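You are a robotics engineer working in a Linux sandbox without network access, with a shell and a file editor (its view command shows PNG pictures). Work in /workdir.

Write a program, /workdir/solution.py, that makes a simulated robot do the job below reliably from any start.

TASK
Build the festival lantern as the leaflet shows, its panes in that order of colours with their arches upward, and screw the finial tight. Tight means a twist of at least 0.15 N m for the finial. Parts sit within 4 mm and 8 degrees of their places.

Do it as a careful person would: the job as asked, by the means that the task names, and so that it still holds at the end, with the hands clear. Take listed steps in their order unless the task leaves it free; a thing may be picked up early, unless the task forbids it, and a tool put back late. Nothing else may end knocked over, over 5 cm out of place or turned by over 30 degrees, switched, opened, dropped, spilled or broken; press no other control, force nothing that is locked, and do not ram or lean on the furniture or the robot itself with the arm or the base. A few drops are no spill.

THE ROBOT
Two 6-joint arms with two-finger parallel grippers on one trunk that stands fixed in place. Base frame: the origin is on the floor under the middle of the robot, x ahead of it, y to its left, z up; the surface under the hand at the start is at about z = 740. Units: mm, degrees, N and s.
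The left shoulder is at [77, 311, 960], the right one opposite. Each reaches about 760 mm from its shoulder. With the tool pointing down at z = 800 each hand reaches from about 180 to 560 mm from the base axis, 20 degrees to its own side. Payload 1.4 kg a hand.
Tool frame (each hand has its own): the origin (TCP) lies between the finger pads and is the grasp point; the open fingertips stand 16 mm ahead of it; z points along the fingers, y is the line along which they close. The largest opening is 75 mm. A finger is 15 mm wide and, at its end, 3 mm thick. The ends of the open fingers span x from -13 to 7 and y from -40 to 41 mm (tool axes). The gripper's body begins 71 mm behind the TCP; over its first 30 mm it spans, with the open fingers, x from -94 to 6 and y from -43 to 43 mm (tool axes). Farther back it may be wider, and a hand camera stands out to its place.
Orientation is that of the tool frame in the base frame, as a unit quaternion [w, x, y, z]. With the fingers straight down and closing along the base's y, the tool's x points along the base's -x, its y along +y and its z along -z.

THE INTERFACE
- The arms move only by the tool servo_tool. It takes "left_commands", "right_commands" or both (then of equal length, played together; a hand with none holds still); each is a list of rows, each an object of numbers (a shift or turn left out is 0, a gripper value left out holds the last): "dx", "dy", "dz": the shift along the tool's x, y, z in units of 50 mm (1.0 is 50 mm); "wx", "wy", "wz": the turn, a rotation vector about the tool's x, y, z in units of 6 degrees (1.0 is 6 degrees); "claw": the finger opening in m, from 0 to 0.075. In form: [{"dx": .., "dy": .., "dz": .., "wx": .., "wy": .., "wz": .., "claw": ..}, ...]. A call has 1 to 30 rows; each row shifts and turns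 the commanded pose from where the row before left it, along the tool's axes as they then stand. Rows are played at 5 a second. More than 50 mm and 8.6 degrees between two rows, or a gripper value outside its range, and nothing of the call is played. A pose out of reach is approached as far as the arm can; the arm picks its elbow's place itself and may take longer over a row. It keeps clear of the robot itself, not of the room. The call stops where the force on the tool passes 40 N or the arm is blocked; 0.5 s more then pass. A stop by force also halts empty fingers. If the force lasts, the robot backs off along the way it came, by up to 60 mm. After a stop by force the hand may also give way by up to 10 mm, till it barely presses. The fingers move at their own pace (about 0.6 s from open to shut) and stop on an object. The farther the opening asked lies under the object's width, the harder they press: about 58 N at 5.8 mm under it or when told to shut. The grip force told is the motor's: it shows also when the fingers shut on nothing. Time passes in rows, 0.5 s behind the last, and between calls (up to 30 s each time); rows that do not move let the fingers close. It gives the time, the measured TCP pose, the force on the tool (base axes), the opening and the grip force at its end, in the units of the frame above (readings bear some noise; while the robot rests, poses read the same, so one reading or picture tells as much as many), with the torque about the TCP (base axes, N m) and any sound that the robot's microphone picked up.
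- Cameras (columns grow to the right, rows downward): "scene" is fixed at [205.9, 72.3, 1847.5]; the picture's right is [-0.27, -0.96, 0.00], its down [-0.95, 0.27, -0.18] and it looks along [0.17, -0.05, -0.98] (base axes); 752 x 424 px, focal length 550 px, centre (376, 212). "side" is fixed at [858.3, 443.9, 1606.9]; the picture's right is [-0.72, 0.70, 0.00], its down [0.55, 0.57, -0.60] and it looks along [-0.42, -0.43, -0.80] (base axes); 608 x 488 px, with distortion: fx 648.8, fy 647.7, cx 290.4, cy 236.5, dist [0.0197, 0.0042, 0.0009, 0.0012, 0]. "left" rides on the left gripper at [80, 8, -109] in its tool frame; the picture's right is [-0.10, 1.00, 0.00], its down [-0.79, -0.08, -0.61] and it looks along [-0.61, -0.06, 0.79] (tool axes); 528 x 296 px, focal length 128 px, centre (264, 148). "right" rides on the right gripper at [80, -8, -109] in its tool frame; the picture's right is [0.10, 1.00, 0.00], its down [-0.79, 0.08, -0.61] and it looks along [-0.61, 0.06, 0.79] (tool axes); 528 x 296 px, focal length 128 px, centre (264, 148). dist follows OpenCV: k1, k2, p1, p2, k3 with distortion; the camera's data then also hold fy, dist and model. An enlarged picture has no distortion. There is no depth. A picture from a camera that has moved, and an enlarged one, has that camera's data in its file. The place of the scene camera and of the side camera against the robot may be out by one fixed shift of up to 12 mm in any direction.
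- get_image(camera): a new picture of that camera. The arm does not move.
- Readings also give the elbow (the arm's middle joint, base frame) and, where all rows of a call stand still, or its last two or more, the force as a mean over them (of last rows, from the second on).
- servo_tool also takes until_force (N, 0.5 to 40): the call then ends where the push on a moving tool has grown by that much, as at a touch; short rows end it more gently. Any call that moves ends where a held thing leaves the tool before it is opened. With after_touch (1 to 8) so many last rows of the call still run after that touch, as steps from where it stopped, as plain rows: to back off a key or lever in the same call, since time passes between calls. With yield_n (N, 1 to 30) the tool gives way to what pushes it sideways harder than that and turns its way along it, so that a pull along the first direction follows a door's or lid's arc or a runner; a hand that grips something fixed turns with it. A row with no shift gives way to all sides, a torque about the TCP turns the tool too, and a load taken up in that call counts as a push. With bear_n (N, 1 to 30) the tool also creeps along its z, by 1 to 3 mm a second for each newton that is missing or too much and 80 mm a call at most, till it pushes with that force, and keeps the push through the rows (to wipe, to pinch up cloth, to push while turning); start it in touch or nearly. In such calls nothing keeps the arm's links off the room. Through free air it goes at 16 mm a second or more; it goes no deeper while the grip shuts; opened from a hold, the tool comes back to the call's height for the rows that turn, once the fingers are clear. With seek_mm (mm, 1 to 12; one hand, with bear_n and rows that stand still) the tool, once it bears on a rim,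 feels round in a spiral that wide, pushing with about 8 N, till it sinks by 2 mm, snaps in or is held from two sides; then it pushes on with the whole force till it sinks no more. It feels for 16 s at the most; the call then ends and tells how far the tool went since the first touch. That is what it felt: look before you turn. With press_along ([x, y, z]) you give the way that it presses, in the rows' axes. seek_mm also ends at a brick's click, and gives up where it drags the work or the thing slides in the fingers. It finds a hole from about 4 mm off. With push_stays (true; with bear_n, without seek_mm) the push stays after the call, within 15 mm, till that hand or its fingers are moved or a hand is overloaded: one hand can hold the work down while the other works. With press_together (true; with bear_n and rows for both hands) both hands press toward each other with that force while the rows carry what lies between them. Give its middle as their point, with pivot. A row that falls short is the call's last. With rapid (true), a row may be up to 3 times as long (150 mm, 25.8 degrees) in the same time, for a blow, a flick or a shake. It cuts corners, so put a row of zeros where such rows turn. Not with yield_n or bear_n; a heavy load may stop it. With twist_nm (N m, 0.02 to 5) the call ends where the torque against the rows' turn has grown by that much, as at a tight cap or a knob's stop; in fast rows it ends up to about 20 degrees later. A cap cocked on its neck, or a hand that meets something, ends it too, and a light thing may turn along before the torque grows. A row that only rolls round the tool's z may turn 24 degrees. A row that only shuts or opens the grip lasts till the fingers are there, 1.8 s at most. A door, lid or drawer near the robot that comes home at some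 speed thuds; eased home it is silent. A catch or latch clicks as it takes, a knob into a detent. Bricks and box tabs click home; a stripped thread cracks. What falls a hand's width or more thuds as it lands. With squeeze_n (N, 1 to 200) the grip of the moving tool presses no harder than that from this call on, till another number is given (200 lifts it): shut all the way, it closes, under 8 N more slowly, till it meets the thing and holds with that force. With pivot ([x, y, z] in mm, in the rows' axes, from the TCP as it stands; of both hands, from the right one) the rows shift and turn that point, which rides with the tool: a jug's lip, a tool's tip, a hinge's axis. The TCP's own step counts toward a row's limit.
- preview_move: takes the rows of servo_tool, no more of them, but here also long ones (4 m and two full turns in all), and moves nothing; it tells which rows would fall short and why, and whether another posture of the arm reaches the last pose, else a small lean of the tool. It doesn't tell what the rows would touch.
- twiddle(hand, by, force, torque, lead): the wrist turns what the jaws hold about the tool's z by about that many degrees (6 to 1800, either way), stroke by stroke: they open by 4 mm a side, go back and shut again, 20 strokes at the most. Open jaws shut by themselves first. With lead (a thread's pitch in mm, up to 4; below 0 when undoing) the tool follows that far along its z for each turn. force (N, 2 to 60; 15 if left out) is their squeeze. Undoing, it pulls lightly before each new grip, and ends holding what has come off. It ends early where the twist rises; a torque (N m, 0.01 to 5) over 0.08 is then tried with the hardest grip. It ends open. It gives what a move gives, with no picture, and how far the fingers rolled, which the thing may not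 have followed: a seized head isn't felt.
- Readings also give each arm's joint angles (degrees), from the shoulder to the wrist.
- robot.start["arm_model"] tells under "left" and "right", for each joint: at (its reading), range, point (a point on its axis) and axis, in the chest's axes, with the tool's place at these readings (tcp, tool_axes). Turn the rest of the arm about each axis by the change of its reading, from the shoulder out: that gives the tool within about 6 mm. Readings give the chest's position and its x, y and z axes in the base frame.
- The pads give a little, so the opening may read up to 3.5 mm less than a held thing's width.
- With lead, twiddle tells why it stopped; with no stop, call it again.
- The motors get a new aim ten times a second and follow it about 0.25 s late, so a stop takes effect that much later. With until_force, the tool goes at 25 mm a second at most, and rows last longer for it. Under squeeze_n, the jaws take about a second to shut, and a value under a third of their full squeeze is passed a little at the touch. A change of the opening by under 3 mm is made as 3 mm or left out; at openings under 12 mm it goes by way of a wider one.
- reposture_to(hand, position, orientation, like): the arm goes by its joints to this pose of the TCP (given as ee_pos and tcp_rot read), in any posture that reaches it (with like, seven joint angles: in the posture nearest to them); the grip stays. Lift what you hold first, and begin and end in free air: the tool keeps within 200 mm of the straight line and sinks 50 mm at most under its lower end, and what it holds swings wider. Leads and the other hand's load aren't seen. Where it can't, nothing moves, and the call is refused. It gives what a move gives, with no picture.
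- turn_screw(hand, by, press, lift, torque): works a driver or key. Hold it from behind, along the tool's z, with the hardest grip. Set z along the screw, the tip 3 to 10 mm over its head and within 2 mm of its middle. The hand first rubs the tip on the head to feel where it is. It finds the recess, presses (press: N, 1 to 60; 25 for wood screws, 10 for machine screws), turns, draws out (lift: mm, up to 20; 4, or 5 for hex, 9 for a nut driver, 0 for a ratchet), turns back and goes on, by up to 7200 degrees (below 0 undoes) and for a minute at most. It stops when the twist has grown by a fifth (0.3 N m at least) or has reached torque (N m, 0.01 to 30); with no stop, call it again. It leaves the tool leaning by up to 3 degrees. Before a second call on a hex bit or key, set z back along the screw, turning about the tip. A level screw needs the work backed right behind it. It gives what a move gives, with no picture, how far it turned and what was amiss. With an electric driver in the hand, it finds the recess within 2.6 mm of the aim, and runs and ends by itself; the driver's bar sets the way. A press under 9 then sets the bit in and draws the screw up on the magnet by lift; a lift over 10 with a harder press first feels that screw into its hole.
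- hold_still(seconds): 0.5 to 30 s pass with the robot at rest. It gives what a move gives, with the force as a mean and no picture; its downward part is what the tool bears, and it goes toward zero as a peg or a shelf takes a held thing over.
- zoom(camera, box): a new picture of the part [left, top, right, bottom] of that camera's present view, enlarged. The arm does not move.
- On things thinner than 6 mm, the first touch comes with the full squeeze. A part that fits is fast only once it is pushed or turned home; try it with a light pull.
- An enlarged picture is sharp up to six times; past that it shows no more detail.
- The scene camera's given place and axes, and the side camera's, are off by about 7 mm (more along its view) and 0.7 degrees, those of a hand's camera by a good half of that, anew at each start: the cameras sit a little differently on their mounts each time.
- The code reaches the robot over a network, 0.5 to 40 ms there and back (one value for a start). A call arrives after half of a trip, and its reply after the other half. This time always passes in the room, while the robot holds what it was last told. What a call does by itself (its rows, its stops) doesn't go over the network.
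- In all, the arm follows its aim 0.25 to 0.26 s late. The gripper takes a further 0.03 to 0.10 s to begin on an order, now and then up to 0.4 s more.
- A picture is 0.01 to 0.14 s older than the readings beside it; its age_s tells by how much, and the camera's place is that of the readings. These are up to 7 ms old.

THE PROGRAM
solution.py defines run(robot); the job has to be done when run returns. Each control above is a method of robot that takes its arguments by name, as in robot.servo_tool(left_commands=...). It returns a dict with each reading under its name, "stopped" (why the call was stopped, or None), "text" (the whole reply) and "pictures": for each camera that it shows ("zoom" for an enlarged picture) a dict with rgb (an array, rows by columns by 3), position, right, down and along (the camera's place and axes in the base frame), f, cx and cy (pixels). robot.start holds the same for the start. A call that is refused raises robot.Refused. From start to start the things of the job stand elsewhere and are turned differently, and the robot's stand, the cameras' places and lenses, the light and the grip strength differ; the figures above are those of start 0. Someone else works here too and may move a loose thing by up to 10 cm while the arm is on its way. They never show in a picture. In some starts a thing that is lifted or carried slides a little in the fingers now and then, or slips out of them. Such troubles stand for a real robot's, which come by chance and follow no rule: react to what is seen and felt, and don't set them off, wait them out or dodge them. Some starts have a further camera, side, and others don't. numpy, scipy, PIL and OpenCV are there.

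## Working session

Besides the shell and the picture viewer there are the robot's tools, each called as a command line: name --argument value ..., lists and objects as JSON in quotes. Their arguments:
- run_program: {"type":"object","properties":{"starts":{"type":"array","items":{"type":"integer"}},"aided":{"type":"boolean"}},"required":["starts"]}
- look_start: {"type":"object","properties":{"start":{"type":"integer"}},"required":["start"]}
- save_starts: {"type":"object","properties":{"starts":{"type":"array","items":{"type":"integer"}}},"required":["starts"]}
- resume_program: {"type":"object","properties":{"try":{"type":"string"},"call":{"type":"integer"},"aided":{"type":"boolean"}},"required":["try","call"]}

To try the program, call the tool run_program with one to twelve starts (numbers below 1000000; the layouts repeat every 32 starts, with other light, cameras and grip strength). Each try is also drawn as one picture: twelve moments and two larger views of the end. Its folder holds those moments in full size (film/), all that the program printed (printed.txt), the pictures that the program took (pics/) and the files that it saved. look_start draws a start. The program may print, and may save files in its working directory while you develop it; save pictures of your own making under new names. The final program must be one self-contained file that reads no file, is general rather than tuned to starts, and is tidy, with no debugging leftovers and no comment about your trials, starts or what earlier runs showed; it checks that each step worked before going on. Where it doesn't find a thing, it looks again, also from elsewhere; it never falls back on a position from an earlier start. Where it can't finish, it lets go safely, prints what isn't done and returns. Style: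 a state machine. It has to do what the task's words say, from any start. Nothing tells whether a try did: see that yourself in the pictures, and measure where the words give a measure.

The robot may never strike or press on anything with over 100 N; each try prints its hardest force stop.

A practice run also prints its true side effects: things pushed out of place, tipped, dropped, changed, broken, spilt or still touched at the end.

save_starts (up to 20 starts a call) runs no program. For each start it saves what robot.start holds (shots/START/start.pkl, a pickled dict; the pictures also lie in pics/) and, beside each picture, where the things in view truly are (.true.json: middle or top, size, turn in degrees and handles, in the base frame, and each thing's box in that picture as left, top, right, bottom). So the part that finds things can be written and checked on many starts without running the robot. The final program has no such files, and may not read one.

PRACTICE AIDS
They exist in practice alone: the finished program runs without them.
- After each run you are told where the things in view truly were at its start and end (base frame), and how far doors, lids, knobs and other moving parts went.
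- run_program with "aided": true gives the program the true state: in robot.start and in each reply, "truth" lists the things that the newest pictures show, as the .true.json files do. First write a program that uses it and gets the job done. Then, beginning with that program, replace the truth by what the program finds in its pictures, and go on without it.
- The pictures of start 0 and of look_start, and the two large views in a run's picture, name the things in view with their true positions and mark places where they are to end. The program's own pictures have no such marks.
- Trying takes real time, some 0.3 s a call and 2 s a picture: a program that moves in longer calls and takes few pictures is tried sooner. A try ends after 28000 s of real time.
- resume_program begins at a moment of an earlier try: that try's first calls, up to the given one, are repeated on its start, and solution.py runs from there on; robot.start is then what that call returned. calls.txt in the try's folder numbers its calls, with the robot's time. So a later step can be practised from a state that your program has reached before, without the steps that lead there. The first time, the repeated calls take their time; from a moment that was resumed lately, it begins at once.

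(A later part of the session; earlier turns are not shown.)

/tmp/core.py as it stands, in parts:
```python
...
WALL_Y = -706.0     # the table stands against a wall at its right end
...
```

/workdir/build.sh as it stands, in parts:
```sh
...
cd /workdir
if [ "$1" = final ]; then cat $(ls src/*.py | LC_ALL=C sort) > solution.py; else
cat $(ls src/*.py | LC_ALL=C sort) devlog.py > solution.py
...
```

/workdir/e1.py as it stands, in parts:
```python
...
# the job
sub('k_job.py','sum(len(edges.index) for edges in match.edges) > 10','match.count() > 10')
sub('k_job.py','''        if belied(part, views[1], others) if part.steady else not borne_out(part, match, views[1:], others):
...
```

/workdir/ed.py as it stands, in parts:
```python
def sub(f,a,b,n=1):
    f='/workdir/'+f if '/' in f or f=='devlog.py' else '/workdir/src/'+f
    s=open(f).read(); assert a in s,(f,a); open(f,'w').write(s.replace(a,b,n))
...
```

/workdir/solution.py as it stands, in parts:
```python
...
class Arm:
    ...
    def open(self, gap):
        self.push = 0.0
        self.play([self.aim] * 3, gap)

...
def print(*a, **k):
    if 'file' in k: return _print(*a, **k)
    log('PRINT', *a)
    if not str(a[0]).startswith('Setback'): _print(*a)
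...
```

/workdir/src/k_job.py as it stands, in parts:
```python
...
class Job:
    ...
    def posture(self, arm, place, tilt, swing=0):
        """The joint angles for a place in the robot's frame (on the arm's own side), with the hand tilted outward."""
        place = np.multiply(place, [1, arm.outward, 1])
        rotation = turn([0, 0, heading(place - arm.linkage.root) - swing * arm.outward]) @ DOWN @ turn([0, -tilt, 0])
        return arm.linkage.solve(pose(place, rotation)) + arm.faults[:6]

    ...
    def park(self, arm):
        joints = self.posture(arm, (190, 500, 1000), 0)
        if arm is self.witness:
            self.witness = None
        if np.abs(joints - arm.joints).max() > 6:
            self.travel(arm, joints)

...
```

```bash
cd /workdir && python3 - <<'E'
from ed import *
sub('k_job.py',"""        joints = self.posture(arm, (190, 500, 1000), 0)
""","""        to_the_wall = np.inf if arm.side == 'left' else -WALL_Y - arm.board[1, 3]
        joints = self.posture(arm, (190, min(500, to_the_wall - 180), 1000), 0)
""")
E
cat src/a_head.py src/b_geom.py; head -30 src/b2_colours.py | cut -c1-150; tail -62 src/b2_colours.py | cut -c1-150
```

```text
"""Builds the festival lantern: holder, candle, pillars, panes, roof ring, dome, bead, finial.

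Every part has a small solid model. The models are matched to the edges in the pictures, which
tells where the hands, the board and the parts truly are. A planner picks hand, grip and way for
each part, and a state machine fetches, fits and checks the parts in the leaflet's order.

Lengths are in mm and angles in degrees, unless a name says otherwise. Poses are 4 x 4 matrices.
The world frame is the board's: its origin is on the mat under the middle of the lantern.
"""
import contextlib
import copy
import dataclasses
import enum
import functools
import itertools
import math

import cv2
import numpy as np
from scipy.spatial import ConvexHull, KDTree
from scipy.spatial.transform import Rotation


# ---------------------------------------------------------------------------- poses

UP = np.array([0.0, 0.0, 1.0])


def unit(v):
    v = np.asarray(v, float)
    return v / (np.linalg.norm(v, axis=-1, keepdims=True) + 1e-12)


def norm(v):
    return float(np.linalg.norm(v))


def turn(vector):
    """Rotation matrix of a rotation vector in degrees."""
    return cv2.Rodrigues(np.radians(np.asarray(vector, float)))[0]


def turn_vector(matrix):
    return np.degrees(Rotation.from_matrix(matrix).as_rotvec())


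def squared(matrix):
    """The rotation matrix nearest to a rounded one."""
    u, _, v = np.linalg.svd(np.asarray(matrix, float))
    return u @ v


def pose(place=(0, 0, 0), rotation=None):
    result = np.eye(4)
    result[:3, 3] = place
    if rotation is not None:
        result[:3, :3] = rotation
    return result


def spun(degrees, place=(0, 0, 0)):
    return pose(place, turn([0, 0, degrees]))


def inverse(T):
    return pose(-T[:3, :3].T @ T[:3, 3], T[:3, :3].T)


def carry(T, points):
    return np.asarray(points, float) @ T[:3, :3].T + T[:3, 3]


def carry_each(poses, points):
    """Points as each of many poses carries them."""
    return poses[:, None, :3, 3] + points @ poses[:, :3, :3].swapaxes(1, 2)


def poses_of(places, rotations):
    poses = np.tile(np.eye(4), (len(places), 1, 1))
    poses[:, :3, 3], poses[:, :3, :3] = places, rotations
    return poses


def turns_of(vectors):
    return Rotation.from_rotvec(vectors, degrees=True).as_matrix()


def shifted(T, by):
    return pose(T[:3, 3] + by, T[:3, :3])


def from_step(step):
    return pose(step[:3], turn(step[3:]))


def to_step(T):
    return np.r_[T[:3, 3], turn_vector(T[:3, :3])]


def scatter(T, deviations):
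    """The covariance of a body's pose whose steps have these deviations in a frame T of that body."""
    lever = np.kron(np.eye(2), T[:3, :3])
    lever[:3, 3:] = np.radians(np.cross(T[:3, 3], T[:3, :3].T).T)
    return lever @ np.diag(np.square(deviations)) @ lever.T


def between(A, B, share):
    swing = turn_vector(A[:3, :3].T @ B[:3, :3])
    return pose(A[:3, 3] + share * (B[:3, 3] - A[:3, 3]), A[:3, :3] @ turn(share * swing))


def apart(A, B):
    """Distance and angle between two poses."""
    step = to_step(inverse(A) @ B)
    return norm(step[:3]), norm(step[3:])


def angle_between(a, b):
    return math.degrees(math.atan2(norm(np.cross(a, b)), float(np.dot(a, b))))


def swing_onto(a, b):
    """The shortest rotation that takes direction a to direction b."""
    axis = np.cross(a, b)
    if norm(axis) < 1e-9:
        axis = np.cross(a, [0.3, 0.5, 0.8])
    return turn(unit(axis) * angle_between(a, b))


def heading(v):
    return math.degrees(math.atan2(v[1], v[0]))


def polar(radius, degrees, z=0.0):
    return np.array([radius * math.cos(math.radians(degrees)), radius * math.sin(math.radians(degrees)), z])


def wrap(degrees, period=360.0):
    return (degrees + period / 2) % period - period / 2


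# ---------------------------------------------------------------------------- colours

# Each material has two typical looks, relative to the blue mat in the same picture:
# (share, mean, deviations, correlations) of the logarithms of red / green, blue / green and green.
COLOURS = {
    'other': [(0.50, (0.160, -0.200, -0.60), (0.150, 0.150, 0.60), (-0.60, 0.00, 0.00)),
              (0.50, (0.150, -0.200, 0.45), (0.070, 0.090, 0.35), (-0.60, 0.00, 0.00))],
    'mat': [(0.11, (0.004, -0.011, -0.61), (0.022, 0.024, 0.18), (-0.21, -0.11, 0.12)),
            (0.89, (-0.000, 0.001, -0.02), (0.018, 0.019, 0.13), (-0.24, -0.08, 0.07))],
    'table': [(0.04, (0.253, -0.346, -0.51), (0.032, 0.054, 0.23), (-0.77, 0.01, 0.02)),
              (0.96, (0.250, -0.341, 0.22), (0.021, 0.025, 0.17), (-0.46, -0.56, 0.36))],
    'backdrop': [(0.50, (0.250, -0.341, 0.22), (0.025, 0.030, 0.25), (-0.46, -0.56, 0.36)),     # the table or the leaflet
                 (0.50, (0.140, -0.195, 0.55), (0.030, 0.035, 0.22), (-0.40, -0.36, 0.14))],
    'board': [(0.60, (0.290, -0.400, -1.00), (0.040, 0.060, 0.30), (-0.30, 0.00, 0.00)),
              (0.40, (0.280, -0.380, -0.30), (0.040, 0.060, 0.30), (-0.30, 0.00, 0.00))],
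    'wood': [(0.54, (0.520, -0.418, -0.48), (0.054, 0.063, 0.21), (-0.78, 0.46, -0.21)),
             (0.46, (0.442, -0.326, -0.26), (0.077, 0.063, 0.21), (-0.90, -0.62, 0.54))],
    'wood side': [(0.74, (0.554, -0.344, -1.16), (0.055, 0.082, 0.23), (-0.63, -0.07, -0.24)),
                  (0.26, (0.395, -0.165, -1.01), (0.103, 0.072, 0.30), (-0.76, -0.48, 0.13))],
    'bore': [(0.60, (0.540, -0.320, -2.10), (0.160, 0.150, 0.40), (-0.50, 0.30, -0.40)),
             (0.40, (0.550, -0.450, -1.40), (0.140, 0.250, 0.35), (-0.50, 0.00, 0.00))],
    'brass': [(0.84, (0.355, -0.907, 0.16), (0.046, 0.088, 0.25), (-0.82, -0.76, 0.62)),
              (0.16, (0.059, -0.282, 0.85), (0.041, 0.191, 0.11), (-0.59, -0.08, 0.09))],
    'brass side': [(0.18, (0.841, -1.171, -1.51), (0.163, 0.263, 0.36), (0.54, -0.76, -0.84)),
                   (0.82, (0.696, -1.190, -0.86), (0.115, 0.201, 0.29), (-0.76, -0.64, 0.44))],
    'gilt': [(0.24, (0.408, -0.813, -0.51), (0.175, 0.174, 0.21), (-0.60, -0.21, 0.05)),
             (0.76, (0.359, -0.862, -0.10), (0.069, 0.181, 0.32), (-0.80, -0.65, 0.44))],
    'outer gilt': [(0.63, (0.630, -1.440, -0.62), (0.070, 0.250, 0.31), (-0.30, -0.20, 0.00)),
                   (0.37, (0.200, -0.550, -0.55), (0.080, 0.170, 0.31), (-0.70, 0.00, 0.00))],
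    np.insert(LOOK_CORRELATION, 0, 1.0, -1)[..., [[0, 1, 2], [1, 0, 3], [2, 3, 0]]])
LOOK_WHITEN = np.linalg.inv(LOOK_SPREAD)
LOOK_PEAK = np.log(LOOK_SHARE * np.linalg.det(LOOK_WHITEN)) + 2.0


def colour_of(rgb):
    """Two colour ratios and the brightness, all as logarithms."""
    logs = np.log(np.asarray(rgb, np.float32) + 6.0)
    return np.stack([logs[..., 0] - logs[..., 1], logs[..., 2] - logs[..., 1], logs[..., 1]], -1)


def mat_colour(rgb):
    """The colour of the blue mat in a picture, which serves as its white balance; None if too little shows.

    Whatever the light, the mat is known by how its hue differs from the table's.
    """
    def counts(hues):
        return cv2.boxFilter(np.histogram2d(*hues.T, [bins, bins])[0], -1, (3, 3), normalize=False)

    colour, bins = colour_of(cv2.blur(rgb, (5, 5))[::3, ::3]).reshape(-1, 3), np.linspace(-0.4, 0.4, 41)
    colour = colour[np.abs(colour[:, 2] - USUAL_MAT[2]) < 0.8]
    mat, table = counts(colour[:, :2]), counts(colour[:, :2] - LOOK_MEAN[MATERIAL['table'], 1, :2])
    peak = np.unravel_index((mat * table).argmax(), mat.shape)
    if min(mat[peak], table[peak]) < 150:
        return None
    colour = colour[np.abs(colour[:, :2] - bins[list(peak)] - 0.01).max(1) < 0.07]
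    return np.median(colour[colour[:, 2] >= np.median(colour[:, 2])], 0)


def likelihood(colour, material):
    """How well colours (relative to the mat's) suit materials, as a logarithm; 0 is no better than chance."""
    off = np.einsum('...ij,...j->...i', LOOK_WHITEN[material], colour[..., None, :] - LOOK_MEAN[material])
    return np.maximum((LOOK_PEAK[material] - 3.5 * np.log1p((off ** 2).sum(-1) / 4.0)).max(-1), 0.0)


def vote(colour, material, other):
    """From 1, where a colour speaks for a material, to -1, where it speaks for the other."""
    return np.tanh((likelihood(colour, material) - likelihood(colour, other)) / 2)


KIN = np.arange(len(COLOURS))
KIN[MATERIAL['wood side']] = MATERIAL['wood']   # a side that is turned up to the light looks like a top


def testimony(colour, material, behind):
    """As vote, for a part that may lie any way up in front of something."""
    own = np.maximum(likelihood(colour, material), likelihood(colour, KIN[material]))
    return np.tanh((own - likelihood(colour, behind)) / 2) * (KIN[material] != KIN[behind])


def distinct_pairs():
    """Which two materials differ enough for the edge between them to show."""
    numbers = np.arange(len(COLOURS))
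    typical = LOOK_MEAN[:, :, None] + 1.5 * np.r_[np.eye(3), -np.eye(3)] @ LOOK_SPREAD.swapaxes(-1, -2)
    votes = vote(typical[:, None], numbers[:, None, None, None], numbers[:, None, None])
    clarity = (votes.mean(-1) * LOOK_SHARE[:, None]).sum(-1)
    return clarity + clarity.T > 1.5


DISTINCT = distinct_pairs()
LIKE_THE_ROOM = [MATERIAL['table'], MATERIAL['bead']]   # the table ends anywhere, and the leaflet is white
DISTINCT[LIKE_THE_ROOM, MATERIAL['other']] = DISTINCT[MATERIAL['other'], LIKE_THE_ROOM] = False
```

```bash
cd /workdir && cat src/g_find.py
```

```text
# ---------------------------------------------------------------------------- finding things

UPRIGHT, UPSIDE_DOWN, LYING = np.eye(3), turn([180, 0, 0]), turn([0, 90, 0])
RESTS = {   # the ways each part can lie on even ground
    'holder': [UPRIGHT, UPSIDE_DOWN, LYING], 'candle': [UPRIGHT, LYING], 'pillar': [LYING, UPRIGHT],
    'ring': [UPRIGHT, UPSIDE_DOWN], 'dome': [UPRIGHT, turn([0, 140, 0])], 'bead': [UPRIGHT, LYING, UPSIDE_DOWN],
    'finial': [UPRIGHT, LYING, turn([0, 121, 0])], **{colour: [LYING] for colour in PANE_COLOURS},
}
DIRECTIONS = np.array([polar(math.sqrt(1 - z * z), 137.508 * k, z) for k, z in enumerate(np.linspace(-0.993, 0.993, 140))])
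RANDOM = np.random.default_rng(0)


class Part(Body):
    """A loose part. Its origin is in the middle of its underside."""

    def __init__(self, name, T=None, steady=False):
        super().__init__(name, SOLIDS[name], T)
        self.steady = steady    # in a stand or in the lantern, so that it can serve as a landmark
        self.known = steady     # seen from near by since it last came to rest
        self.perched = False    # not lying as it would on even ground
        self.middle = self.solids[0].middle
        self.skin = np.concatenate([solid.skin(3.0) for solid in self.solids])
        self.radius = np.linalg.norm(self.skin - self.middle, axis=1).max()
        self.corners = self.skin[np.unique((self.skin @ DIRECTIONS.T).argmax(0))]
        self.half_width = self.skin[:, 1].max()
        self.blur = 0.35 / self.half_width
        self.flip = pose(2 * (51 * UP if name == 'pillar' else self.middle), UPSIDE_DOWN)   # changes its two ends over

    @property
    def centre(self):
        return carry(self.world, self.middle)

    @property
    def berth(self):
        """What a hand keeps clear of: its skin, but more round a pillar in the lantern, which jumps out at a touch."""
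        return self.skin + 1.5 * unit(self.skin * [1, 1, 0]) * (self.name == 'pillar' and self.parent is not None)

    def doubt(self, shift, tilt, spin=None, about=None):
        """A covariance of its pose, for shifts along the world's axes and turns about its middle or another point."""
        frame = pose(self.middle if about is None else about, self.world[:3, :3].T)
        return scatter(frame, np.r_[np.broadcast_to(shift, 3), tilt, tilt, tilt if spin is None else spin])

    def doubt_in_hand(self, slide):
        """A covariance of its pose between two finger pads, where it can slide up or down and pivot."""
        play = 0.2 * slide
        return self.doubt((0, 0, slide), 0) + scatter(inverse(self.T) @ PADS, [play, 0.2, play, 0.3, 1.6 * slide, 0.3])

    def height_over_ground(self, T):
        points = carry(T, self.skin)
        return float((points[:, 2] - ground(points)).min())

    def slide_from(self, T):
        """How far its ends lie from where they would at another pose."""
        ends = [np.zeros(3), 2 * self.middle]
        return float(np.linalg.norm(carry(self.T, ends) - carry(T, ends), axis=1).max())

    def alike(self, A, B):
        """Whether it lies about the same way at two poses."""
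        across = abs(A[:3, 0] @ B[:3, 0]) if self.name in PANE_COLOURS else 1.0
        return norm(carry(A - B, self.middle)) < 7 and min(A[:3, 2] @ B[:3, 2], across) > 0.94

    @staticmethod
    def pinched(T, nominal):
        """The pose nearest to T that flat pads allow a part which they could hold at a nominal pose; in the tool's frame."""
        nominal = inverse(PADS) @ nominal
        return PADS @ from_step(to_step(inverse(PADS) @ T @ inverse(nominal)) * [1, 0, 1, 0, 1, 0]) @ nominal

    def level(self, within):
        """Sets it exactly as it would rest if it lies nearly so on even ground, and tells whether it does."""
        axis, points = self.T[:3, 2], carry(self.T, self.skin)
        if np.ptp(ground(points[points[:, 2] < points[:, 2].min() + 0.4 * self.radius])) > 0:
            return False
        for rest in sorted(RESTS[self.name], key=lambda rest: abs(math.acos(rest[2, 2]) - math.acos(np.clip(axis[2], -1, 1)))):
            goal = np.r_[unit(axis[:2]) * norm(rest[:2, 2]), rest[2, 2]]
            rotation = swing_onto(axis, goal) @ self.T[:3, :3]
            if self.name in PANE_COLOURS:
                rotation = swing_onto(rotation[:, 1], rotation[:, 1] * [1, 1, 0]) @ rotation
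            if norm(turn_vector(rotation @ self.T[:3, :3].T)) < within:
                self.T = pose(self.centre - rotation @ self.middle, rotation)
                return True
        return False

    def guises(self):
        """Its pose, and for the bead and the ring also the one with its two ends changed over; the more upright first."""
        poses = [self.T] + [self.T @ self.flip] * (self.name in ('bead', 'ring'))
        return [T for T in poses if T[2, 2] > max(each[2, 2] for each in poses) - 1]

    def land(self, eye):
        """Shifts it along the line of sight till it rests on the ground, for one picture tells little of distance."""
        sight = unit(self.centre - eye)
        self.T = shifted(self.T, sight * self.height_over_ground(self.T) / max(-sight[2], 0.5))

    def hang_by_its_end(self):
        """Lets it slide down in the hand till only its thin upper end is between the fingers."""
        hand = self.parent.world
        slide = carry(self.world, self.skin)[:, 2].max() - carry(hand, [0.8, 0, 16])[2] - 18
        self.T = inverse(hand) @ shifted(self.world, -slide * UP)

    def resting(self, place, rotation):
        """Its pose on the ground with its middle over this place, leaning on the mat's edge where it would."""
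        beyond = np.r_[MAT_LOW - place[:2], place[:2] - MAT_HIGH]
        axis = [(0, -1, 0), (1, 0, 0), (0, 1, 0), (-1, 0, 0)][beyond.argmax()]
        poses = []
        for lean in (0, 5, 9, 14, 19, 25) if -3 < beyond.max() < self.radius else (0,):
            leaning = turn(np.multiply(axis, lean)) @ rotation
            T = pose(np.r_[place[:2], 0] - leaning @ self.middle, leaning)
            poses.append(shifted(T, -self.height_over_ground(T) * UP))
        return min(poses, key=lambda T: carry(T, self.middle)[2])


def ground(points):
    """The height of the table, the mat or the lantern's base under each point."""
    flat = np.asarray(points)[..., :2]
    on_base = (np.abs(flat @ np.array([polar(1, angle)[:2] for angle in (0, 60, 120)]).T) < 76).all(-1)
    return np.where(on_base, FLOOR_Z, np.where(((flat > MAT_LOW) & (flat < MAT_HIGH)).all(-1), 0.0, TABLE_Z))


def find_board(view, height):
    """The board's pose in the frame of the view's camera, from the outline of its blue mat at about this height."""
    cell = 6.0
    x, y = np.mgrid[0:1000:cell, -900:900:cell]
    pixels = view.project(np.stack([x, y, np.full_like(x, height)], -1))
    blue = np.tanh(likelihood(view.colour(pixels), MATERIAL['mat']) - 1.0) * view.inside(pixels)
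    best = (-np.inf, None)
    for yaw in range(-30, 31, 2):
        around = np.mgrid[-50:51, -90:91].transpose(1, 2, 0) * cell @ turn([0, 0, yaw])[:2, :2]
        beyond = np.maximum(MAT_LOW - around, around - MAT_HIGH).max(-1)
        shape = np.where(beyond < 0, 1.0, -1.0) * (np.abs(beyond) < 40)
        score = cv2.filter2D(blue.astype(np.float32), -1, shape.astype(np.float32), borderType=cv2.BORDER_CONSTANT)
        i = np.unravel_index(score.argmax(), score.shape)
        best = max(best, (score[i], spun(yaw, (x[i], y[i], height))), key=lambda pair: pair[0])
    return best[1]


def find_leaflet(view):
    """The leaflet's pose, from its pale lower outline against the table."""
    outline = np.concatenate([np.linspace(a, b, 30) for a, b in (LEAFLET[:2], LEAFLET[[1, 2]], LEAFLET[[0, 3]])])
    outline = outline[outline[:, 2] < 200]
    inward = 7 * np.where(outline[:, 2:] == 0, unit(LEAFLET[3] - LEAFLET[0]), -np.sign(outline * [0, 1, 0]))
    places = np.mgrid[130:280:5, -150:151:6, TABLE_Z:TABLE_Z + 1].reshape(3, -1).T
    best = (-np.inf, None)
    for yaw in range(-22, 23, 2):
        pixels = [view.project(places[:, None] + carry(spun(yaw), outline + side * inward)) for side in (1, -1)]
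        inner, outer = (np.tanh((view.colour(each) @ [-1, 1, 0] + 0.44) / 0.08) for each in pixels)
        score = ((inner - outer) * view.inside(pixels[0]) * view.inside(pixels[1])).sum(1)
        best = max(best, (score.max(), spun(yaw, places[score.argmax()])), key=lambda pair: pair[0])
    return best[1]


def window(view, centre, radius, cells):
    """A square grid of pixels over what lies within a radius of a point, and the size in mm of one of its cells there."""
    far = max(carry(inverse(view.camera.world), centre)[2], radius)
    middle = view.project(centre)
    half = radius * view.f / far * math.hypot(1, norm(middle - view.centre) / view.f)
    steps = np.linspace(-half, half, cells)
    return middle + np.stack(np.meshgrid(steps, steps), -1), 2 * half / (cells - 1) * far / view.f


def evidence(views, part, others, cells=72, against=None):
    """How much of a part's area in the views (in mm²) looks like it rather than like what lies behind; and that area.

    If a material is given, only the area counts that has this material behind it.
    """
    good = area = 0.0
    for view in views:
        pixels, cell = window(view, part.centre, 1.12 * part.radius, cells)
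        pixels = pixels[view.inside(pixels)]
        depth, material, _ = view.cast([part], pixels)
        pixels, material, depth = (each[np.isfinite(depth)] for each in (pixels, material, depth))
        behind_depth, behind, _ = view.cast(others, pixels)
        shows = (depth < behind_depth) & (behind == MATERIAL[against] if against else KIN[material] != KIN[behind])
        if shows.any():
            good += float(testimony(view.colour(pixels[shows][None])[0], material[shows], behind[shows]).sum()) * cell ** 2
            area += int(shows.sum()) * cell ** 2
    return good, area


def borne_out(part, match, views, others):
    """Whether the views show a part where a match has put it: by its edges, or by fewer of them and its colours."""
    if match.shows(part):
        return True
    if part.name == 'bead':     # it may not stand out from the white leaflet, but on its stud it hides the gilt collar
        good, area = evidence(views, part, others, against='gilt')
        if good > 0.2 * max(area, 50.0):
            return True
    good, area = evidence(views, part, others)
    return match.support(part)[1] > 0.2 and good > 0.6 * max(area, 50.0)


def belied(part, view, others):
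    """Whether a view shows the background where it ought to show a part."""
    sight = part.centre - view.camera.world[:3, 3]
    if part.name in PANE_COLOURS and abs(unit(sight) @ part.world[:3, 0]) < 0.4:    # glare takes its colour away
        return False
    good, area = evidence([view], part, others, 40)
    return area > max(700.0, 120 * (norm(sight) / view.f) ** 2) and good < (0 if part.name == 'pillar' else -0.3) * area


def blame(view, scene, marks, suspects):
    """Moves that one of some bodies, each with how far it may be off, by which the marks fit a view best; or none."""
    def fit():
        slack = {body: np.multiply(doubt, 0.04) for body, doubt in suspects.items()}
        return Match([view], scene, slack, [4], marks).support()[0], [body.T for body in suspects]

    def restore(poses):
        for body, T in zip(suspects, poses):
            body.T = T

    start = [body.T for body in suspects]
    outcomes = [(1.1 * fit()[0] + 5, start)]
    for body, doubt in suspects.items():
        restore(start)
        Match([view], scene, {body: doubt}, [24, 16, 10, 6, 4], marks)
        outcomes.append(fit())
    restore(max(outcomes, key=lambda outcome: outcome[0])[1])


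def likely_places(view, part, others):
    """Places on the table where a view has the part's colours and the other models do not explain them."""
    cell = 3.0
    x, y = np.mgrid[-240:340:cell, -700:480:cell]
    points = np.stack([x, y, ground(np.stack([x, y], -1)) + 8.0], -1)
    pixels = view.project(points)
    shows = view.inside(pixels)
    if not shows.any():
        return []
    behind, colour = view.cast(others, pixels[shows])[1], view.colour(pixels)[shows]
    materials = {int(material) for solid in part.solids for material in solid.material} - {MATERIAL['finger'], MATERIAL['bore']}
    gain = np.zeros(x.shape, np.float32)
    gain[shows] = np.max([testimony(colour, material, behind) for material in materials], 0) * (behind != MATERIAL['other'])
    spot, around = (cv2.GaussianBlur(np.maximum(gain, 0), (0, 0), size * part.radius / cell) for size in (0.45, 1.3))
    gain = spot - around
    places = []
    while len(places) < 4 and gain.max() > 0.03:
        i = np.unravel_index(gain.argmax(), gain.shape)
        places.append((float(gain[i]), view, points[i]))
        gain[np.hypot(x - x[i], y - y[i]) < 1.3 * part.radius] = 0
    return places


@functools.cache
def aspects(name):
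    """For each of the DIRECTIONS: points that show on a part from there, their materials, and the area that they cover."""
    part, found = Part(name), []
    square = 2 * (np.outer(np.arange(2500) + 0.5, [0.7548777, 0.5698403]) % 1) - 1
    for direction in DIRECTIONS:
        eye = part.middle + 600 * direction
        rays = unit(part.middle + part.radius * square @ swing_onto(UP, direction)[:, :2].T - eye)
        depth, material, _ = cast([part], eye, rays)
        hits = np.flatnonzero(np.isfinite(depth))
        i = np.resize(hits, 96)
        found.append((eye + depth[i, None] * rays[i], material[i], 4 * part.radius ** 2 * len(hits) / len(rays)))
    return [np.array(each) for each in zip(*found)]


class Clues:
    """How far the colours round a place in a view speak for each material of a part, rather than for the other things."""

    CELLS = 120

    def __init__(self, view, part, others, place, reach):
        self.view, self.part, self.eye = view, part, view.camera.world[:3, 3]
        self.far = norm(place - self.eye)
        pixels, _ = window(view, place, reach, self.CELLS)
        self.corner, self.cell = pixels[0, 0], pixels[0, 1, 0] - pixels[0, 0, 0]
        self.depth, behind = (each.reshape(self.CELLS, -1) for each in view.cast(others, pixels.reshape(-1, 2))[:2])
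        colour, shows = view.colour(pixels), view.inside(pixels)
        shows[[0, -1]] = shows[:, [0, -1]] = False
        self.votes = np.zeros((len(MATERIAL), self.CELLS, self.CELLS))
        for material in np.unique(aspects(part.name)[1]):
            self.votes[material] = cv2.GaussianBlur(testimony(colour, material, behind), (0, 0), 0.6) * shows

    def score(self, poses):
        """For each of many poses, the area (in mm²) that speaks for it less the area that speaks against it."""
        points, materials, areas = aspects(self.part.name)
        eyes = np.einsum('nji,nj->ni', poses[:, :3, :3], self.eye - poses[:, :3, 3]) - self.part.middle
        k = (eyes @ DIRECTIONS.T).argmax(1)
        points = carry_each(poses, points[k])
        column, row = np.clip(np.rint((self.view.project(points) - self.corner) / self.cell), 0, self.CELLS - 1).astype(int).T
        shows = np.linalg.norm(points - self.eye, axis=2) < self.depth[row.T, column.T] + 2
        return (self.votes[materials[k], row.T, column.T] * shows).mean(1) * areas[k] * self.far ** 2 / (eyes ** 2).sum(1)


def varied(poses, doubt, count):
    """So many poses at random round each of these, with this covariance."""
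    steps = RANDOM.multivariate_normal(np.zeros(6), doubt, len(poses) * count)
    return np.repeat(poses, count, 0) @ poses_of(steps[:, :3], turns_of(steps[:, 3:]))


def heights(part, poses):
    """How high a part is over the ground at each of many poses."""
    corners = carry_each(poses, part.corners)
    return (corners[..., 2] - ground(corners)).min(1)


def climb(clues, part, poses, doubt, flips=False):
    """Varies the most promising of many poses till they suit the clues. Gives the best few that differ, with their scores."""
    def scores(poses):
        height = heights(part, poses) * (part.parent is None)
        afloat = np.maximum(height, 0) * (len(clues) > 1)
        poses[:, 2, 3] += afloat - height
        return sum(each.score(poses) for each in clues) / len(clues) * (1 - np.minimum(afloat, 12) / 120)

    score = scores(poses)
    for k, share in enumerate(np.geomspace(1, 0.1, 14)):
        best = np.argsort(-score)[:64]
        poses = poses[best]
        if flips and k == 6:
            poses[40:] = poses[:24] @ part.flip
        tries = varied(poses, share ** 2 * doubt, 12)
        tries[::12] = poses
        score = scores(tries).reshape(-1, 12)
        poses, score = tries[12 * np.arange(len(poses)) + score.argmax(1)], score.max(1)
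    found = []
    for i in np.argsort(-score)[:40]:
        if score[i] > 0.7 * score.max() > 0 and not any(part.alike(poses[i], T) for _, T in found):
            found.append((float(score[i]), poses[i]))
    return found[:5]


def likely_poses(views, part, others, place, spread, guesses=()):
    """The poses, with their scores, in which a part may rest within spread of a place; then the best for each rest."""
    def strewn(rotations):
        poses = poses_of(place + RANDOM.normal(0, spread / 2, (len(rotations), 3)) - rotations @ part.middle, rotations)
        poses[:, 2, 3] -= heights(part, poses)
        return poses

    clues = [Clues(view, part, others, place, part.radius + 1.3 * spread) for view in views]
    rests, shift = RESTS[part.name], 1.5 + part.radius / 18
    level = [strewn(turns_of(RANDOM.uniform(0, 360, (700, 1)) * UP) @ rest) for rest in rests]
    doubt = scatter(pose(part.middle), [shift] * 3 + [10] * 3)
    poses = level + [strewn(Rotation.from_quat(RANDOM.normal(size=(1500, 4))).as_matrix())]
    poses += [guesses, varied(np.array(guesses), doubt, 200)] if len(guesses) else []
    found = climb(clues, part, np.concatenate(poses), doubt, True)
    for rest, poses in zip(rests, level) if len(views) > 1 else ():
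        best = climb(clues, part, poses, scatter(pose(part.middle, rest.T), [shift, shift, 0.01, 0.01, 0.01, 10]))[:1]
        found += [each for each in best if not any(part.alike(each[1], T) for _, T in found)]
    return found


def settle(views, part, others, loose=()):
    """Matches a resting part to views, freely and then as on even ground. Keeps the better; gives how well it is borne out."""
    def match(shift, tilt, searches):
        if grounded:
            part.land(views[0].camera.world[:3, 3])
        free = {part: part.doubt(shift, tilt, 8), **{view.camera: [0.5, 0.5, 0.5, 0.1, 0.1, 0.1] for view in loose}}
        return Match(views, others + [part], free, searches, [part] + others[:4] * bool(loose), 3.0)

    def score(match):
        (good, area), edges = evidence(views, part, others, 110), match.support(part, 2.0)[1]
        share = 0.2 if edges > 0.52 and len(views) > 1 else 0.35    # deep shade leaves edges, but little colour
        least = max(share * area, min(0.25 * part.radius, 0.6 * part.half_width) * part.radius)
        unusual = part.T[2, 2] < {'holder': 0.8, 'pillar': -0.8}.get(part.name, -2)
        return good * math.sqrt(edges) * (good > least and edges > 0.35) * (0.8 if unusual else 1.0)

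    grounded = len(views) == 1 and part.height_over_ground(part.T) < 4
    match((3, 3, 2), 6, [10, 7])
    best = (score(match((2, 2, 1.5), 5, [5, 4])), part.T, True)
    if part.level(45 if grounded else 8) and (grounded or abs(part.height_over_ground(part.T)) < 4):
        match((2, 2, 0.5), 0.2, [7, 5])
        best = max(best, (1.12 * score(match((1, 1, 0.3), 0.2, [4])), part.T, False), key=lambda each: each[0])
    return best


def keep_best(part, candidates, others, spots=()):
    """Gives a part the best of some poses, each with the views that suggest it. Tells whether any is borne out.

    A pose in which it sits at one of the spots is the more likely for that.
    """
    best = (0.0, part.T, part.perched)
    for views, part.T in candidates:
        score, part.T, perched = settle(views, part, others, views[1:])
        score *= 1.25 if any(spot.holds(part) for spot in spots) else 1.0
        best = max(best, (score, part.T, perched), key=lambda each: each[0])
    _, part.T, part.perched = best
    part.T = part.guises()[0]
    return best[0] > 0


def tell_ends_apart(views, pillar, others):
    """Puts a lying pillar that way round in which the edges of its two pins fit the views best."""
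    def fit(T):
        pillar.T = T
        match = Match(views, others + [pillar], {pillar: pillar.doubt(0.5, 0.5)}, [4, 4], [pillar], 1.5)
        scores = [score for edges in match.edges
                  for score in (edges.weight / (1 + (edges.misses() / 0.7) ** 2))[np.abs(edges.local[:, 2] - 51) > 40]]
        return sum(scores) / max(len(scores), 1)

    pillar.T = max(pillar.T, pillar.T @ pillar.flip, key=fit)


def find_near(views, part, others, spots=()):
    """Works out how a part rests near where it is thought to be, from views of that place. Tells whether it is there."""
    guesses = [part.T] + [spot.nearest(part) for spot in spots]
    poses = likely_poses(views, part, others, part.centre, 22, guesses)
    found = keep_best(part, [(views, T) for T in guesses + [T for _, T in poses]], others, spots)
    if found and part.name == 'pillar' and abs(part.T[2, 2]) < 0.9:
        tell_ends_apart(views, part, others)
    return found


def find_part(views, part, others, ruled_out=()):
    """Searches views of the table for a part, except at some places. Sets its pose and tells whether it was found."""
    places, poses = list(ruled_out), []
    for _, _, place in sorted((each for view in views for each in likely_places(view, part, others)), key=lambda each: -each[0]):
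        if len(places) < 6 + len(ruled_out) and all(norm((place - other)[:2]) > 0.6 * part.radius for other in places):
            places.append(place)
            view = min(views, key=lambda view: np.abs(view.project(place) / view.size - 0.5).max())
            poses += [(score, [view], T) for score, T in likely_poses([view], part, others, place, 0.3 * part.radius + 4)[:3]]
    return keep_best(part, [each[1:] for each in sorted(poses, key=lambda each: -each[0])[:8]], others)


def find_in_hand(views, part, others, before):
    """Works out how a part has slid in the fingers since it had a pose there. Tells whether the views bear that out."""
    hand, guesses = part.parent.world, [part.T]
    poses = varied(np.array([hand @ before]), part.doubt_in_hand(9), 1500)
    clues = [Clues(view, part, others, part.centre, part.radius + 25) for view in views]
    guesses += [part.pinched(inverse(hand) @ T, before) for _, T in climb(clues, part, poses, part.doubt_in_hand(3))]
    best = (0.0, guesses[0])
    for T in guesses:
        part.T = T
        count, edges = Match(views, others + [part], {part: part.doubt_in_hand(3)}, [11, 7, 4], [part]).support(within=2.0)
        good, area = evidence(views, part, others)
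        if good > 0.35 * area and edges > 0.4 and count > 10:
            best = max(best, (good * edges * (1.15 if T is guesses[0] else 1), part.T), key=lambda pair: pair[0])
    part.T = best[1]
    return best[0] > 0
```

```bash
cd /workdir && cat build.sh && ./build.sh final && cat > lint.py <<'E'
import ast,re,collections
s=open('solution.py').read(); t=ast.parse(s)
names=collections.Counter(re.findall(r'[A-Za-z_]\w*',re.sub(r'#.*','',re.sub(r'""".*?"""','',s,flags=re.S))))
for n in ast.walk(t):
    if isinstance(n,(ast.FunctionDef,ast.ClassDef)) and names[n.name]<2 and not n.name.startswith('__') and names[n.name.upper()]<1: print('unused def',n.name)
    if isinstance(n,ast.Name) and isinstance(n.ctx,ast.Store) and names[n.id]<2: print('unused name',n.id,n.lineno)
    if isinstance(n,ast.Attribute) and isinstance(n.ctx,ast.Store) and names[n.attr]<2: print('unused attr',n.attr,n.lineno)
    if isinstance(n,ast.FunctionDef):
        used={m.id for m in ast.walk(n) if isinstance(m,ast.Name) and isinstance(m.ctx,ast.Load)}
        for a in n.args.args:
            if a.arg not in used and a.arg!='self': print('unused arg',n.name,a.arg)
        for m in ast.walk(n):
            if isinstance(m,ast.Name) and isinstance(m.ctx,ast.Store) and m.id not in used and m.id!='_': print('unused local',n.name,m.id)
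L=s.split('\n'); print(len(L),'lines; >120:',sum(len(l)>120 for l in L),'>125:',sum(len(l)>125 for l in L),'>130:',sum(len(l)>130 for l in L),'max',max(map(len,L)))
for i,l in enumerate(L):
    if len(l)>128: print(i+1,len(l),l.strip()[:60])
E
python3 lint.py; grep -n "#" solution.py | grep -v -- "-----" | sed 's/.*# /# /' | cut -c1-110
```

```text
#!/bin/bash
# build.sh [extra files | checkpoint.pkl]: dev build ; build.sh final : final build
cd /workdir
if [ "$1" = final ]; then cat $(ls src/*.py | LC_ALL=C sort) > solution.py; else
cat $(ls src/*.py | LC_ALL=C sort) devlog.py > solution.py
for f in "$@"; do case $f in *.pkl) echo "_CK = '$(base64 -w0 $f)'" >> solution.py;; *) cat $f >> solution.py;; esac; done
fi
python3 -m py_compile solution.py && wc -l solution.py
2804 solution.py
unused arg lines eye
unused def on_level
2805 lines; >120: 62 >125: 27 >130: 5 max 136
665 129 'holder': [Lathe([(0, 0, 'gilt'), (22.5, 0, 'outer gilt'), (
1162 129 for _, _, place in sorted((each for view in views for each i
1515 130 shoulders = [carry(inverse(board), [polar(67, angle, z) + [6
1530 131 return np.concatenate([self.stands, carry(self.base.T, self.
1582 136 sides = [grip for height, tilts in ((76, range(-135, 136, 15
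1588 131 'pillar': fan(74, 6, 14.4) + [grip for height, width, cost i
1624 130 manners += [(pose(height * self.world[2, :3]), grip.width + 
1857 135 corners = (6.7, opening / 2 + 2.7, 16), (-5, opening / 2 + 2
2487 131 self.observe(arm, part.centre, part.radius + 10, {part: part
# Each material has two typical looks, relative to the blue mat in the same picture:
# (share, mean, deviations, correlations) of the logarithms of red / green, blue / green and green.
# the table or the leaflet
# a side that is turned up to the light looks like a top
# the table ends anywhere, and the leaflet is white
# by what share its size in a picture may differ from the model's
# a wrong size tells nothing
# the table stands against a wall at its right end
# about the middle of its foot
# the top of the lantern's base, and of its sockets and rails
# as on the leaflet: from the back round to the left, twice
# where the fingers take things, in the tool's frame
# z, x, x, thickness
# its case and its stalk, in its own frame
# the ways each part can lie on even ground
# in a stand or in the lantern, so that it can serve as a landmark
# seen from near by since it last came to rest
# not lying as it would on even ground
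# changes its two ends over
# it may not stand out from the white leaflet, but on its stud it hides the gilt collar
# glare takes its colour away
# deep shade leaves edges, but little colour
# the fault that is the first joint's play
# how far each motor trails its aim
# and how much farther for each N m
# which way each joint last went; how far it rests off its aim
# how hard the fingers are to press downward; the force that friction feigns
# where the hand is
# moving it
# farther than a free hand trails: the robot has moved the aim
# poses of a hand in which something has gone wrong
# fingers down, the camera toward the robot
# the tool's pose in the part's frame
# how much wider than the part the fingers open to take it
# whether the fingertips have to touch the ground
# a hand that leans inward reaches a farther slot
# the part's pose in the spot's frame
# how wide the fingers open there
# the shifts by which it comes and goes
# the last shift of the hand, which stands a leaning pane upright
# the shift by which the open hand comes and goes
# at 90 degrees two of the wrist's axes fall in line
# from this cost on, a rest on the way is considered
# how far the two arms keep apart, from middle to middle
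# how wide the fingers are when they swing back round the finial
# how often it has been left for later
# how many setbacks one step may have
# the finial's height on the dome when it is down on the bead
# N m: what the leaflet asks for, and a share for the joints' friction
# N: they keep the dome from turning along with the finial
# N: in this squeeze a pane can swing upright between the pads
# how far an upright pillar seems to lean toward the camera right over it
# N: it keeps a pillar down in its socket while the fingers let go
# the arm that works, and the other one if it looks on
# parts that have to be looked for, and places where one was not found
# how the hand holds the finial, and how far it can swing round it
# looking
# so near, the fingers hide and shade it
# moving
# the finial would now drag the dome along
# the states
# a slot that both hands reach can pass its pane on and be filled again
# perhaps something else has been taken for it
```

```bash
cd /workdir && cat src/d_vision.py | cut -c1-140
```

```text
# ---------------------------------------------------------------------------- matching models to pictures

def cast(bodies, eye, rays):
    """Distance, material and body number of what the models show along these rays."""
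    depth, material, owner = np.full(len(rays), np.inf), np.zeros(len(rays), int), np.full(len(rays), -1)
    for number, body in enumerate(bodies):
        T = body.world
        local_eye, local_rays = (eye - T[:3, 3]) @ T[:3, :3], rays @ T[:3, :3]
        for solid in body.solids:
            to_middle = solid.middle - local_eye
            beyond = to_middle @ to_middle - solid.reach ** 2
            i = np.flatnonzero(local_rays @ to_middle > (math.sqrt(beyond) if beyond > 0 else -np.inf))
            if len(i):
                t, face = solid.hit(local_eye, local_rays[i])
                nearer = t < depth[i]
                i = i[nearer]
                depth[i], material[i], owner[i] = t[nearer], face[nearer], number
    return depth, material, owner


class View:
    """A picture, and the body that stands for its camera (x right, y down, z along the view)."""

    def __init__(self, picture, camera, balance):
        self.rgb, self.camera, self.balance = picture['rgb'], camera, balance
        self.f, self.centre = float(picture['f']), np.array([picture['cx'], picture['cy']], float) - 0.5
        self.size = np.array(self.rgb.shape[1::-1])
        self.smooth = cv2.GaussianBlur(self.rgb.astype(np.float32), (0, 0), 0.6)

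    def project(self, points):
        local = carry(inverse(self.camera.world), points)
        return self.centre + self.f * local[..., :2] / np.maximum(local[..., 2:], 1e-3)

    def rays(self, pixels):
        flat = (np.asarray(pixels, float) - self.centre) / self.f
        return unit(np.concatenate([flat, np.ones_like(flat[..., :1])], -1)) @ self.camera.world[:3, :3].T

    def on_level(self, pixels, z):
        """The points at height z that show at these pixels."""
        eye, rays = self.camera.world[:3, 3], self.rays(pixels)
        return eye + rays * ((z - eye[2]) / np.minimum(rays[..., 2:], -1e-6))

    def inside(self, pixels, border=0.0):
        return ((pixels >= border) & (pixels <= self.size - 1 - border)).all(-1)

    def sample(self, pixels):
        pixels = pixels.astype(np.float32)
        return cv2.remap(self.smooth, pixels[..., 0], pixels[..., 1], cv2.INTER_LINEAR, borderMode=cv2.BORDER_REPLICATE)

    def colour(self, pixels):
        return colour_of(self.sample(pixels)) - self.balance

    def cast(self, bodies, pixels):
        return cast(bodies, self.camera.world[:3, 3], self.rays(pixels))

    def kept(self):
        """This view, with a camera that stays where the picture was taken."""
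        view = copy.copy(self)
        view.camera = Body('camera', T=self.camera.world)
        return view

    def outline(self, body, spacing):
        """Points along all edges of a body, about spacing pixels apart, and their directions, in its own frame."""
        eye = carry(inverse(body.world), self.camera.world[:3, 3])
        lines = np.concatenate([solid.lines(eye) for solid in body.solids])
        a, along = lines[:, 0] - eye, unit(lines[:, 1] - lines[:, 0])
        start = (a * along).sum(1)
        far = np.linalg.norm(a - start[:, None] * along, axis=1) + 1e-6
        first = np.arctan2(start, far)
        sweep = np.arctan2(start + np.linalg.norm(lines[:, 1] - lines[:, 0], axis=1), far) - first
        i, share = spread(np.round(sweep * self.f / spacing).astype(int))
        points = [lines[i, 0] + along[i] * (far[i] * np.tan(first[i] + share * sweep[i]) - start[i])[:, None]]
        directions = [along[i]]
        circles = np.concatenate([solid.circles for solid in body.solids])
        size = circles[:, 3] * self.f / np.linalg.norm(circles[:, :3] - eye, axis=1)
        i, share = spread(np.minimum(np.round(2 * math.pi * size / spacing), 200).astype(int))
        cosine, sine = np.cos(2 * math.pi * share), np.sin(2 * math.pi * share)
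        points.append(circles[i, :3] + circles[i, 3:] * np.c_[cosine, sine, 0 * sine])
        directions.append(np.c_[-sine, cosine, 0 * sine])
        return np.concatenate(points), np.concatenate(directions)


class Edges:
    """The places where a body's model shows a change of material in a view, and where the picture shows it."""

    REACH = 8

    def __init__(self, view, body, scene, search, spacing):
        self.view, self.body = view, body
        local, directions = view.outline(body, spacing)
        T, eye = body.world, view.camera.world[:3, 3]
        points = carry(T, local)
        pixels = view.project(points)
        i = np.flatnonzero(view.inside(pixels, 3))
        along = unit(view.project(points[i] + 0.01 * directions[i] @ T[:3, :3].T) - pixels[i])
        normal = along[:, ::-1] * [1, -1]
        depth, sides, _ = view.cast(scene, np.r_[pixels[i] - 0.004 * normal, pixels[i] + 0.004 * normal])
        depth, sides = depth.reshape(2, -1), sides.reshape(2, -1)
        keep = (np.abs(depth.min(0) - np.linalg.norm(points[i] - eye, axis=1)) < 1.2) & DISTINCT[sides[0], sides[1]]
        i, normal, sides = i[keep], normal[keep], sides[:, keep]
        step = max(0.75, search / self.REACH)
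        clear = view.cast(scene, np.r_[pixels[i] - 2.6 * step * normal, pixels[i] + 2.6 * step * normal])[1]
        keep = ~DISTINCT[clear.reshape(2, -1), sides].any(0)
        self.index, self.normal, self.sides = i[keep], normal[keep], sides[:, keep]
        self.local, self.found, self.weight = local[self.index], pixels[self.index], np.zeros(len(self.index))
        self.swelling = body.blur * ((self.found - view.project(carry(T, body.solids[0].middle))) * self.normal).sum(1)
        if len(self.index):
            self.search(step, search)

    def search(self, step, search):
        """Finds the step from the one material to the other across each edge, then its steepest place."""
        half = 3
        offsets = np.arange(-self.REACH - half, self.REACH + half + 1) * step
        colour = self.view.colour(self.found[:, None] + offsets[:, None] * self.normal[:, None])
        votes = vote(colour, self.sides[1][:, None], self.sides[0][:, None])
        count = len(offsets) - 2 * half
        score = sum(votes[:, half + k:half + k + count] - votes[:, half - k:half - k + count] for k in (1, 2, 3)) / 6
        offsets = offsets[half:-half]
        best = (score - 0.25 * (offsets / search) ** 2).argmax(1)
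        self.weight = np.clip((score[np.arange(len(best)), best] - 0.25) / 0.4, 0, 1)
        fine = offsets[best, None] + np.linspace(-3, 3, 13) * step
        rgb = self.view.sample(self.found[:, None] + fine[..., None] * self.normal[:, None])
        change = unit(rgb[:, -3:].mean(1) - rgb[:, :3].mean(1))
        slope = np.maximum(np.einsum('nkc,nc->nk', np.diff(rgb, axis=1), change), 0) ** 2 + 1e-9
        offset = (slope * (fine[:, 1:] + fine[:, :-1]) / 2).sum(1) / slope.sum(1)
        self.found = self.found + offset[:, None] * self.normal

    def misses(self):
        """How far, in pixels, the picture's edges lie from the model's."""
        return ((self.found - self.view.project(carry(self.body.world, self.local))) * self.normal).sum(1)

    def jacobian(self, free):
        """How the model's edges move for steps of the free bodies, each in its own frame."""
        C, points = self.view.camera.world, carry(self.body.world, self.local)
        seen = carry(inverse(C), points)
        pull = np.c_[self.normal, -(self.normal * seen[:, :2]).sum(1) / seen[:, 2]] * self.view.f / seen[:, 2:]
        pull = pull @ C[:3, :3].T
        columns = []
        for body in free:
            sign, T = self.body.rides_on(body) - self.view.camera.rides_on(body), body.world
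            lever = np.cross(points - T[:3, 3], pull) * math.pi / 180
            columns.append(sign * np.c_[pull @ T[:3, :3], lever @ T[:3, :3]])
        return np.concatenate(columns, 1)


class Match:
    """Moves some bodies till the models' edges lie on the pictures' edges.

    free maps each body that may move to how far it may be off: six deviations in its own frame, or a covariance.
    """

    EDGE_NOISE = 1.0

    def __init__(self, views, scene, free, searches, use=None, spacing=5.0):
        self.free = list(free)
        self.start = [body.T.copy() for body in self.free]
        self.prior = np.zeros((6 * len(free), 6 * len(free)))
        for k, doubt in enumerate(free.values()):
            doubt = np.asarray(doubt, float)
            self.prior[6 * k:6 * k + 6, 6 * k:6 * k + 6] = np.linalg.inv(np.diag(doubt ** 2) if doubt.ndim == 1 else doubt)
        self.covariance = np.linalg.inv(self.prior)
        for search in searches:
            self.edges = [Edges(view, body, scene, search, spacing) for view in views for body in use or scene
                          if body.solids and any(body.rides_on(f) != view.camera.rides_on(f) for f in free)]
            self.edges = [edges for edges in self.edges if len(edges.index)]
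            for tolerance in (0.5, 0.3, 0.2, 0.2):
                self.improve(max(0.7, tolerance * search), max(1.0, search / 4))

    def improve(self, tolerance, coarseness):
        drift = np.concatenate([to_step(inverse(start) @ body.T) for start, body in zip(self.start, self.free)])
        normal, pull = self.prior.copy(), -self.prior @ drift
        for edges in self.edges:
            misses, jacobian = edges.misses(), edges.jacobian(self.free)
            weight = edges.weight / (1 + (misses / tolerance) ** 2) ** 2 / (self.EDGE_NOISE * coarseness) ** 2
            terms = np.c_[jacobian, misses]
            sums, size = terms.T @ (terms * weight[:, None]), (weight * edges.swelling) @ terms
            sums -= np.outer(size, size) / (1 + weight @ edges.swelling ** 2)   # a wrong size tells nothing
            normal += sums[:-1, :-1]
            pull += sums[:-1, -1]
        self.covariance = np.linalg.inv(normal)
        for body, step in zip(self.free, (self.covariance @ pull).reshape(-1, 6)):
            body.T = body.T @ from_step(step)

    def doubt(self, body):
        k = 6 * self.free.index(body)
        return self.covariance[k:k + 6, k:k + 6]

    def count(self, body=None):
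        """How many edge points (of a body, or of all) ought to show."""
        return sum(len(edges.index) for edges in self.edges if body in (None, edges.body))

    def support(self, body=None, within=1.5):
        """How many edge points (of a body, or of all) the pictures bear out, and what share of them that is."""
        chosen = [edges for edges in self.edges if body in (None, edges.body)]
        good = sum(float((edges.weight * (np.abs(edges.misses()) < within)).sum()) for edges in chosen)
        return good, good / max(1, self.count(body))

    def shows(self, body):
        count, share = self.support(body)
        return count > 8 and share > 0.42
```

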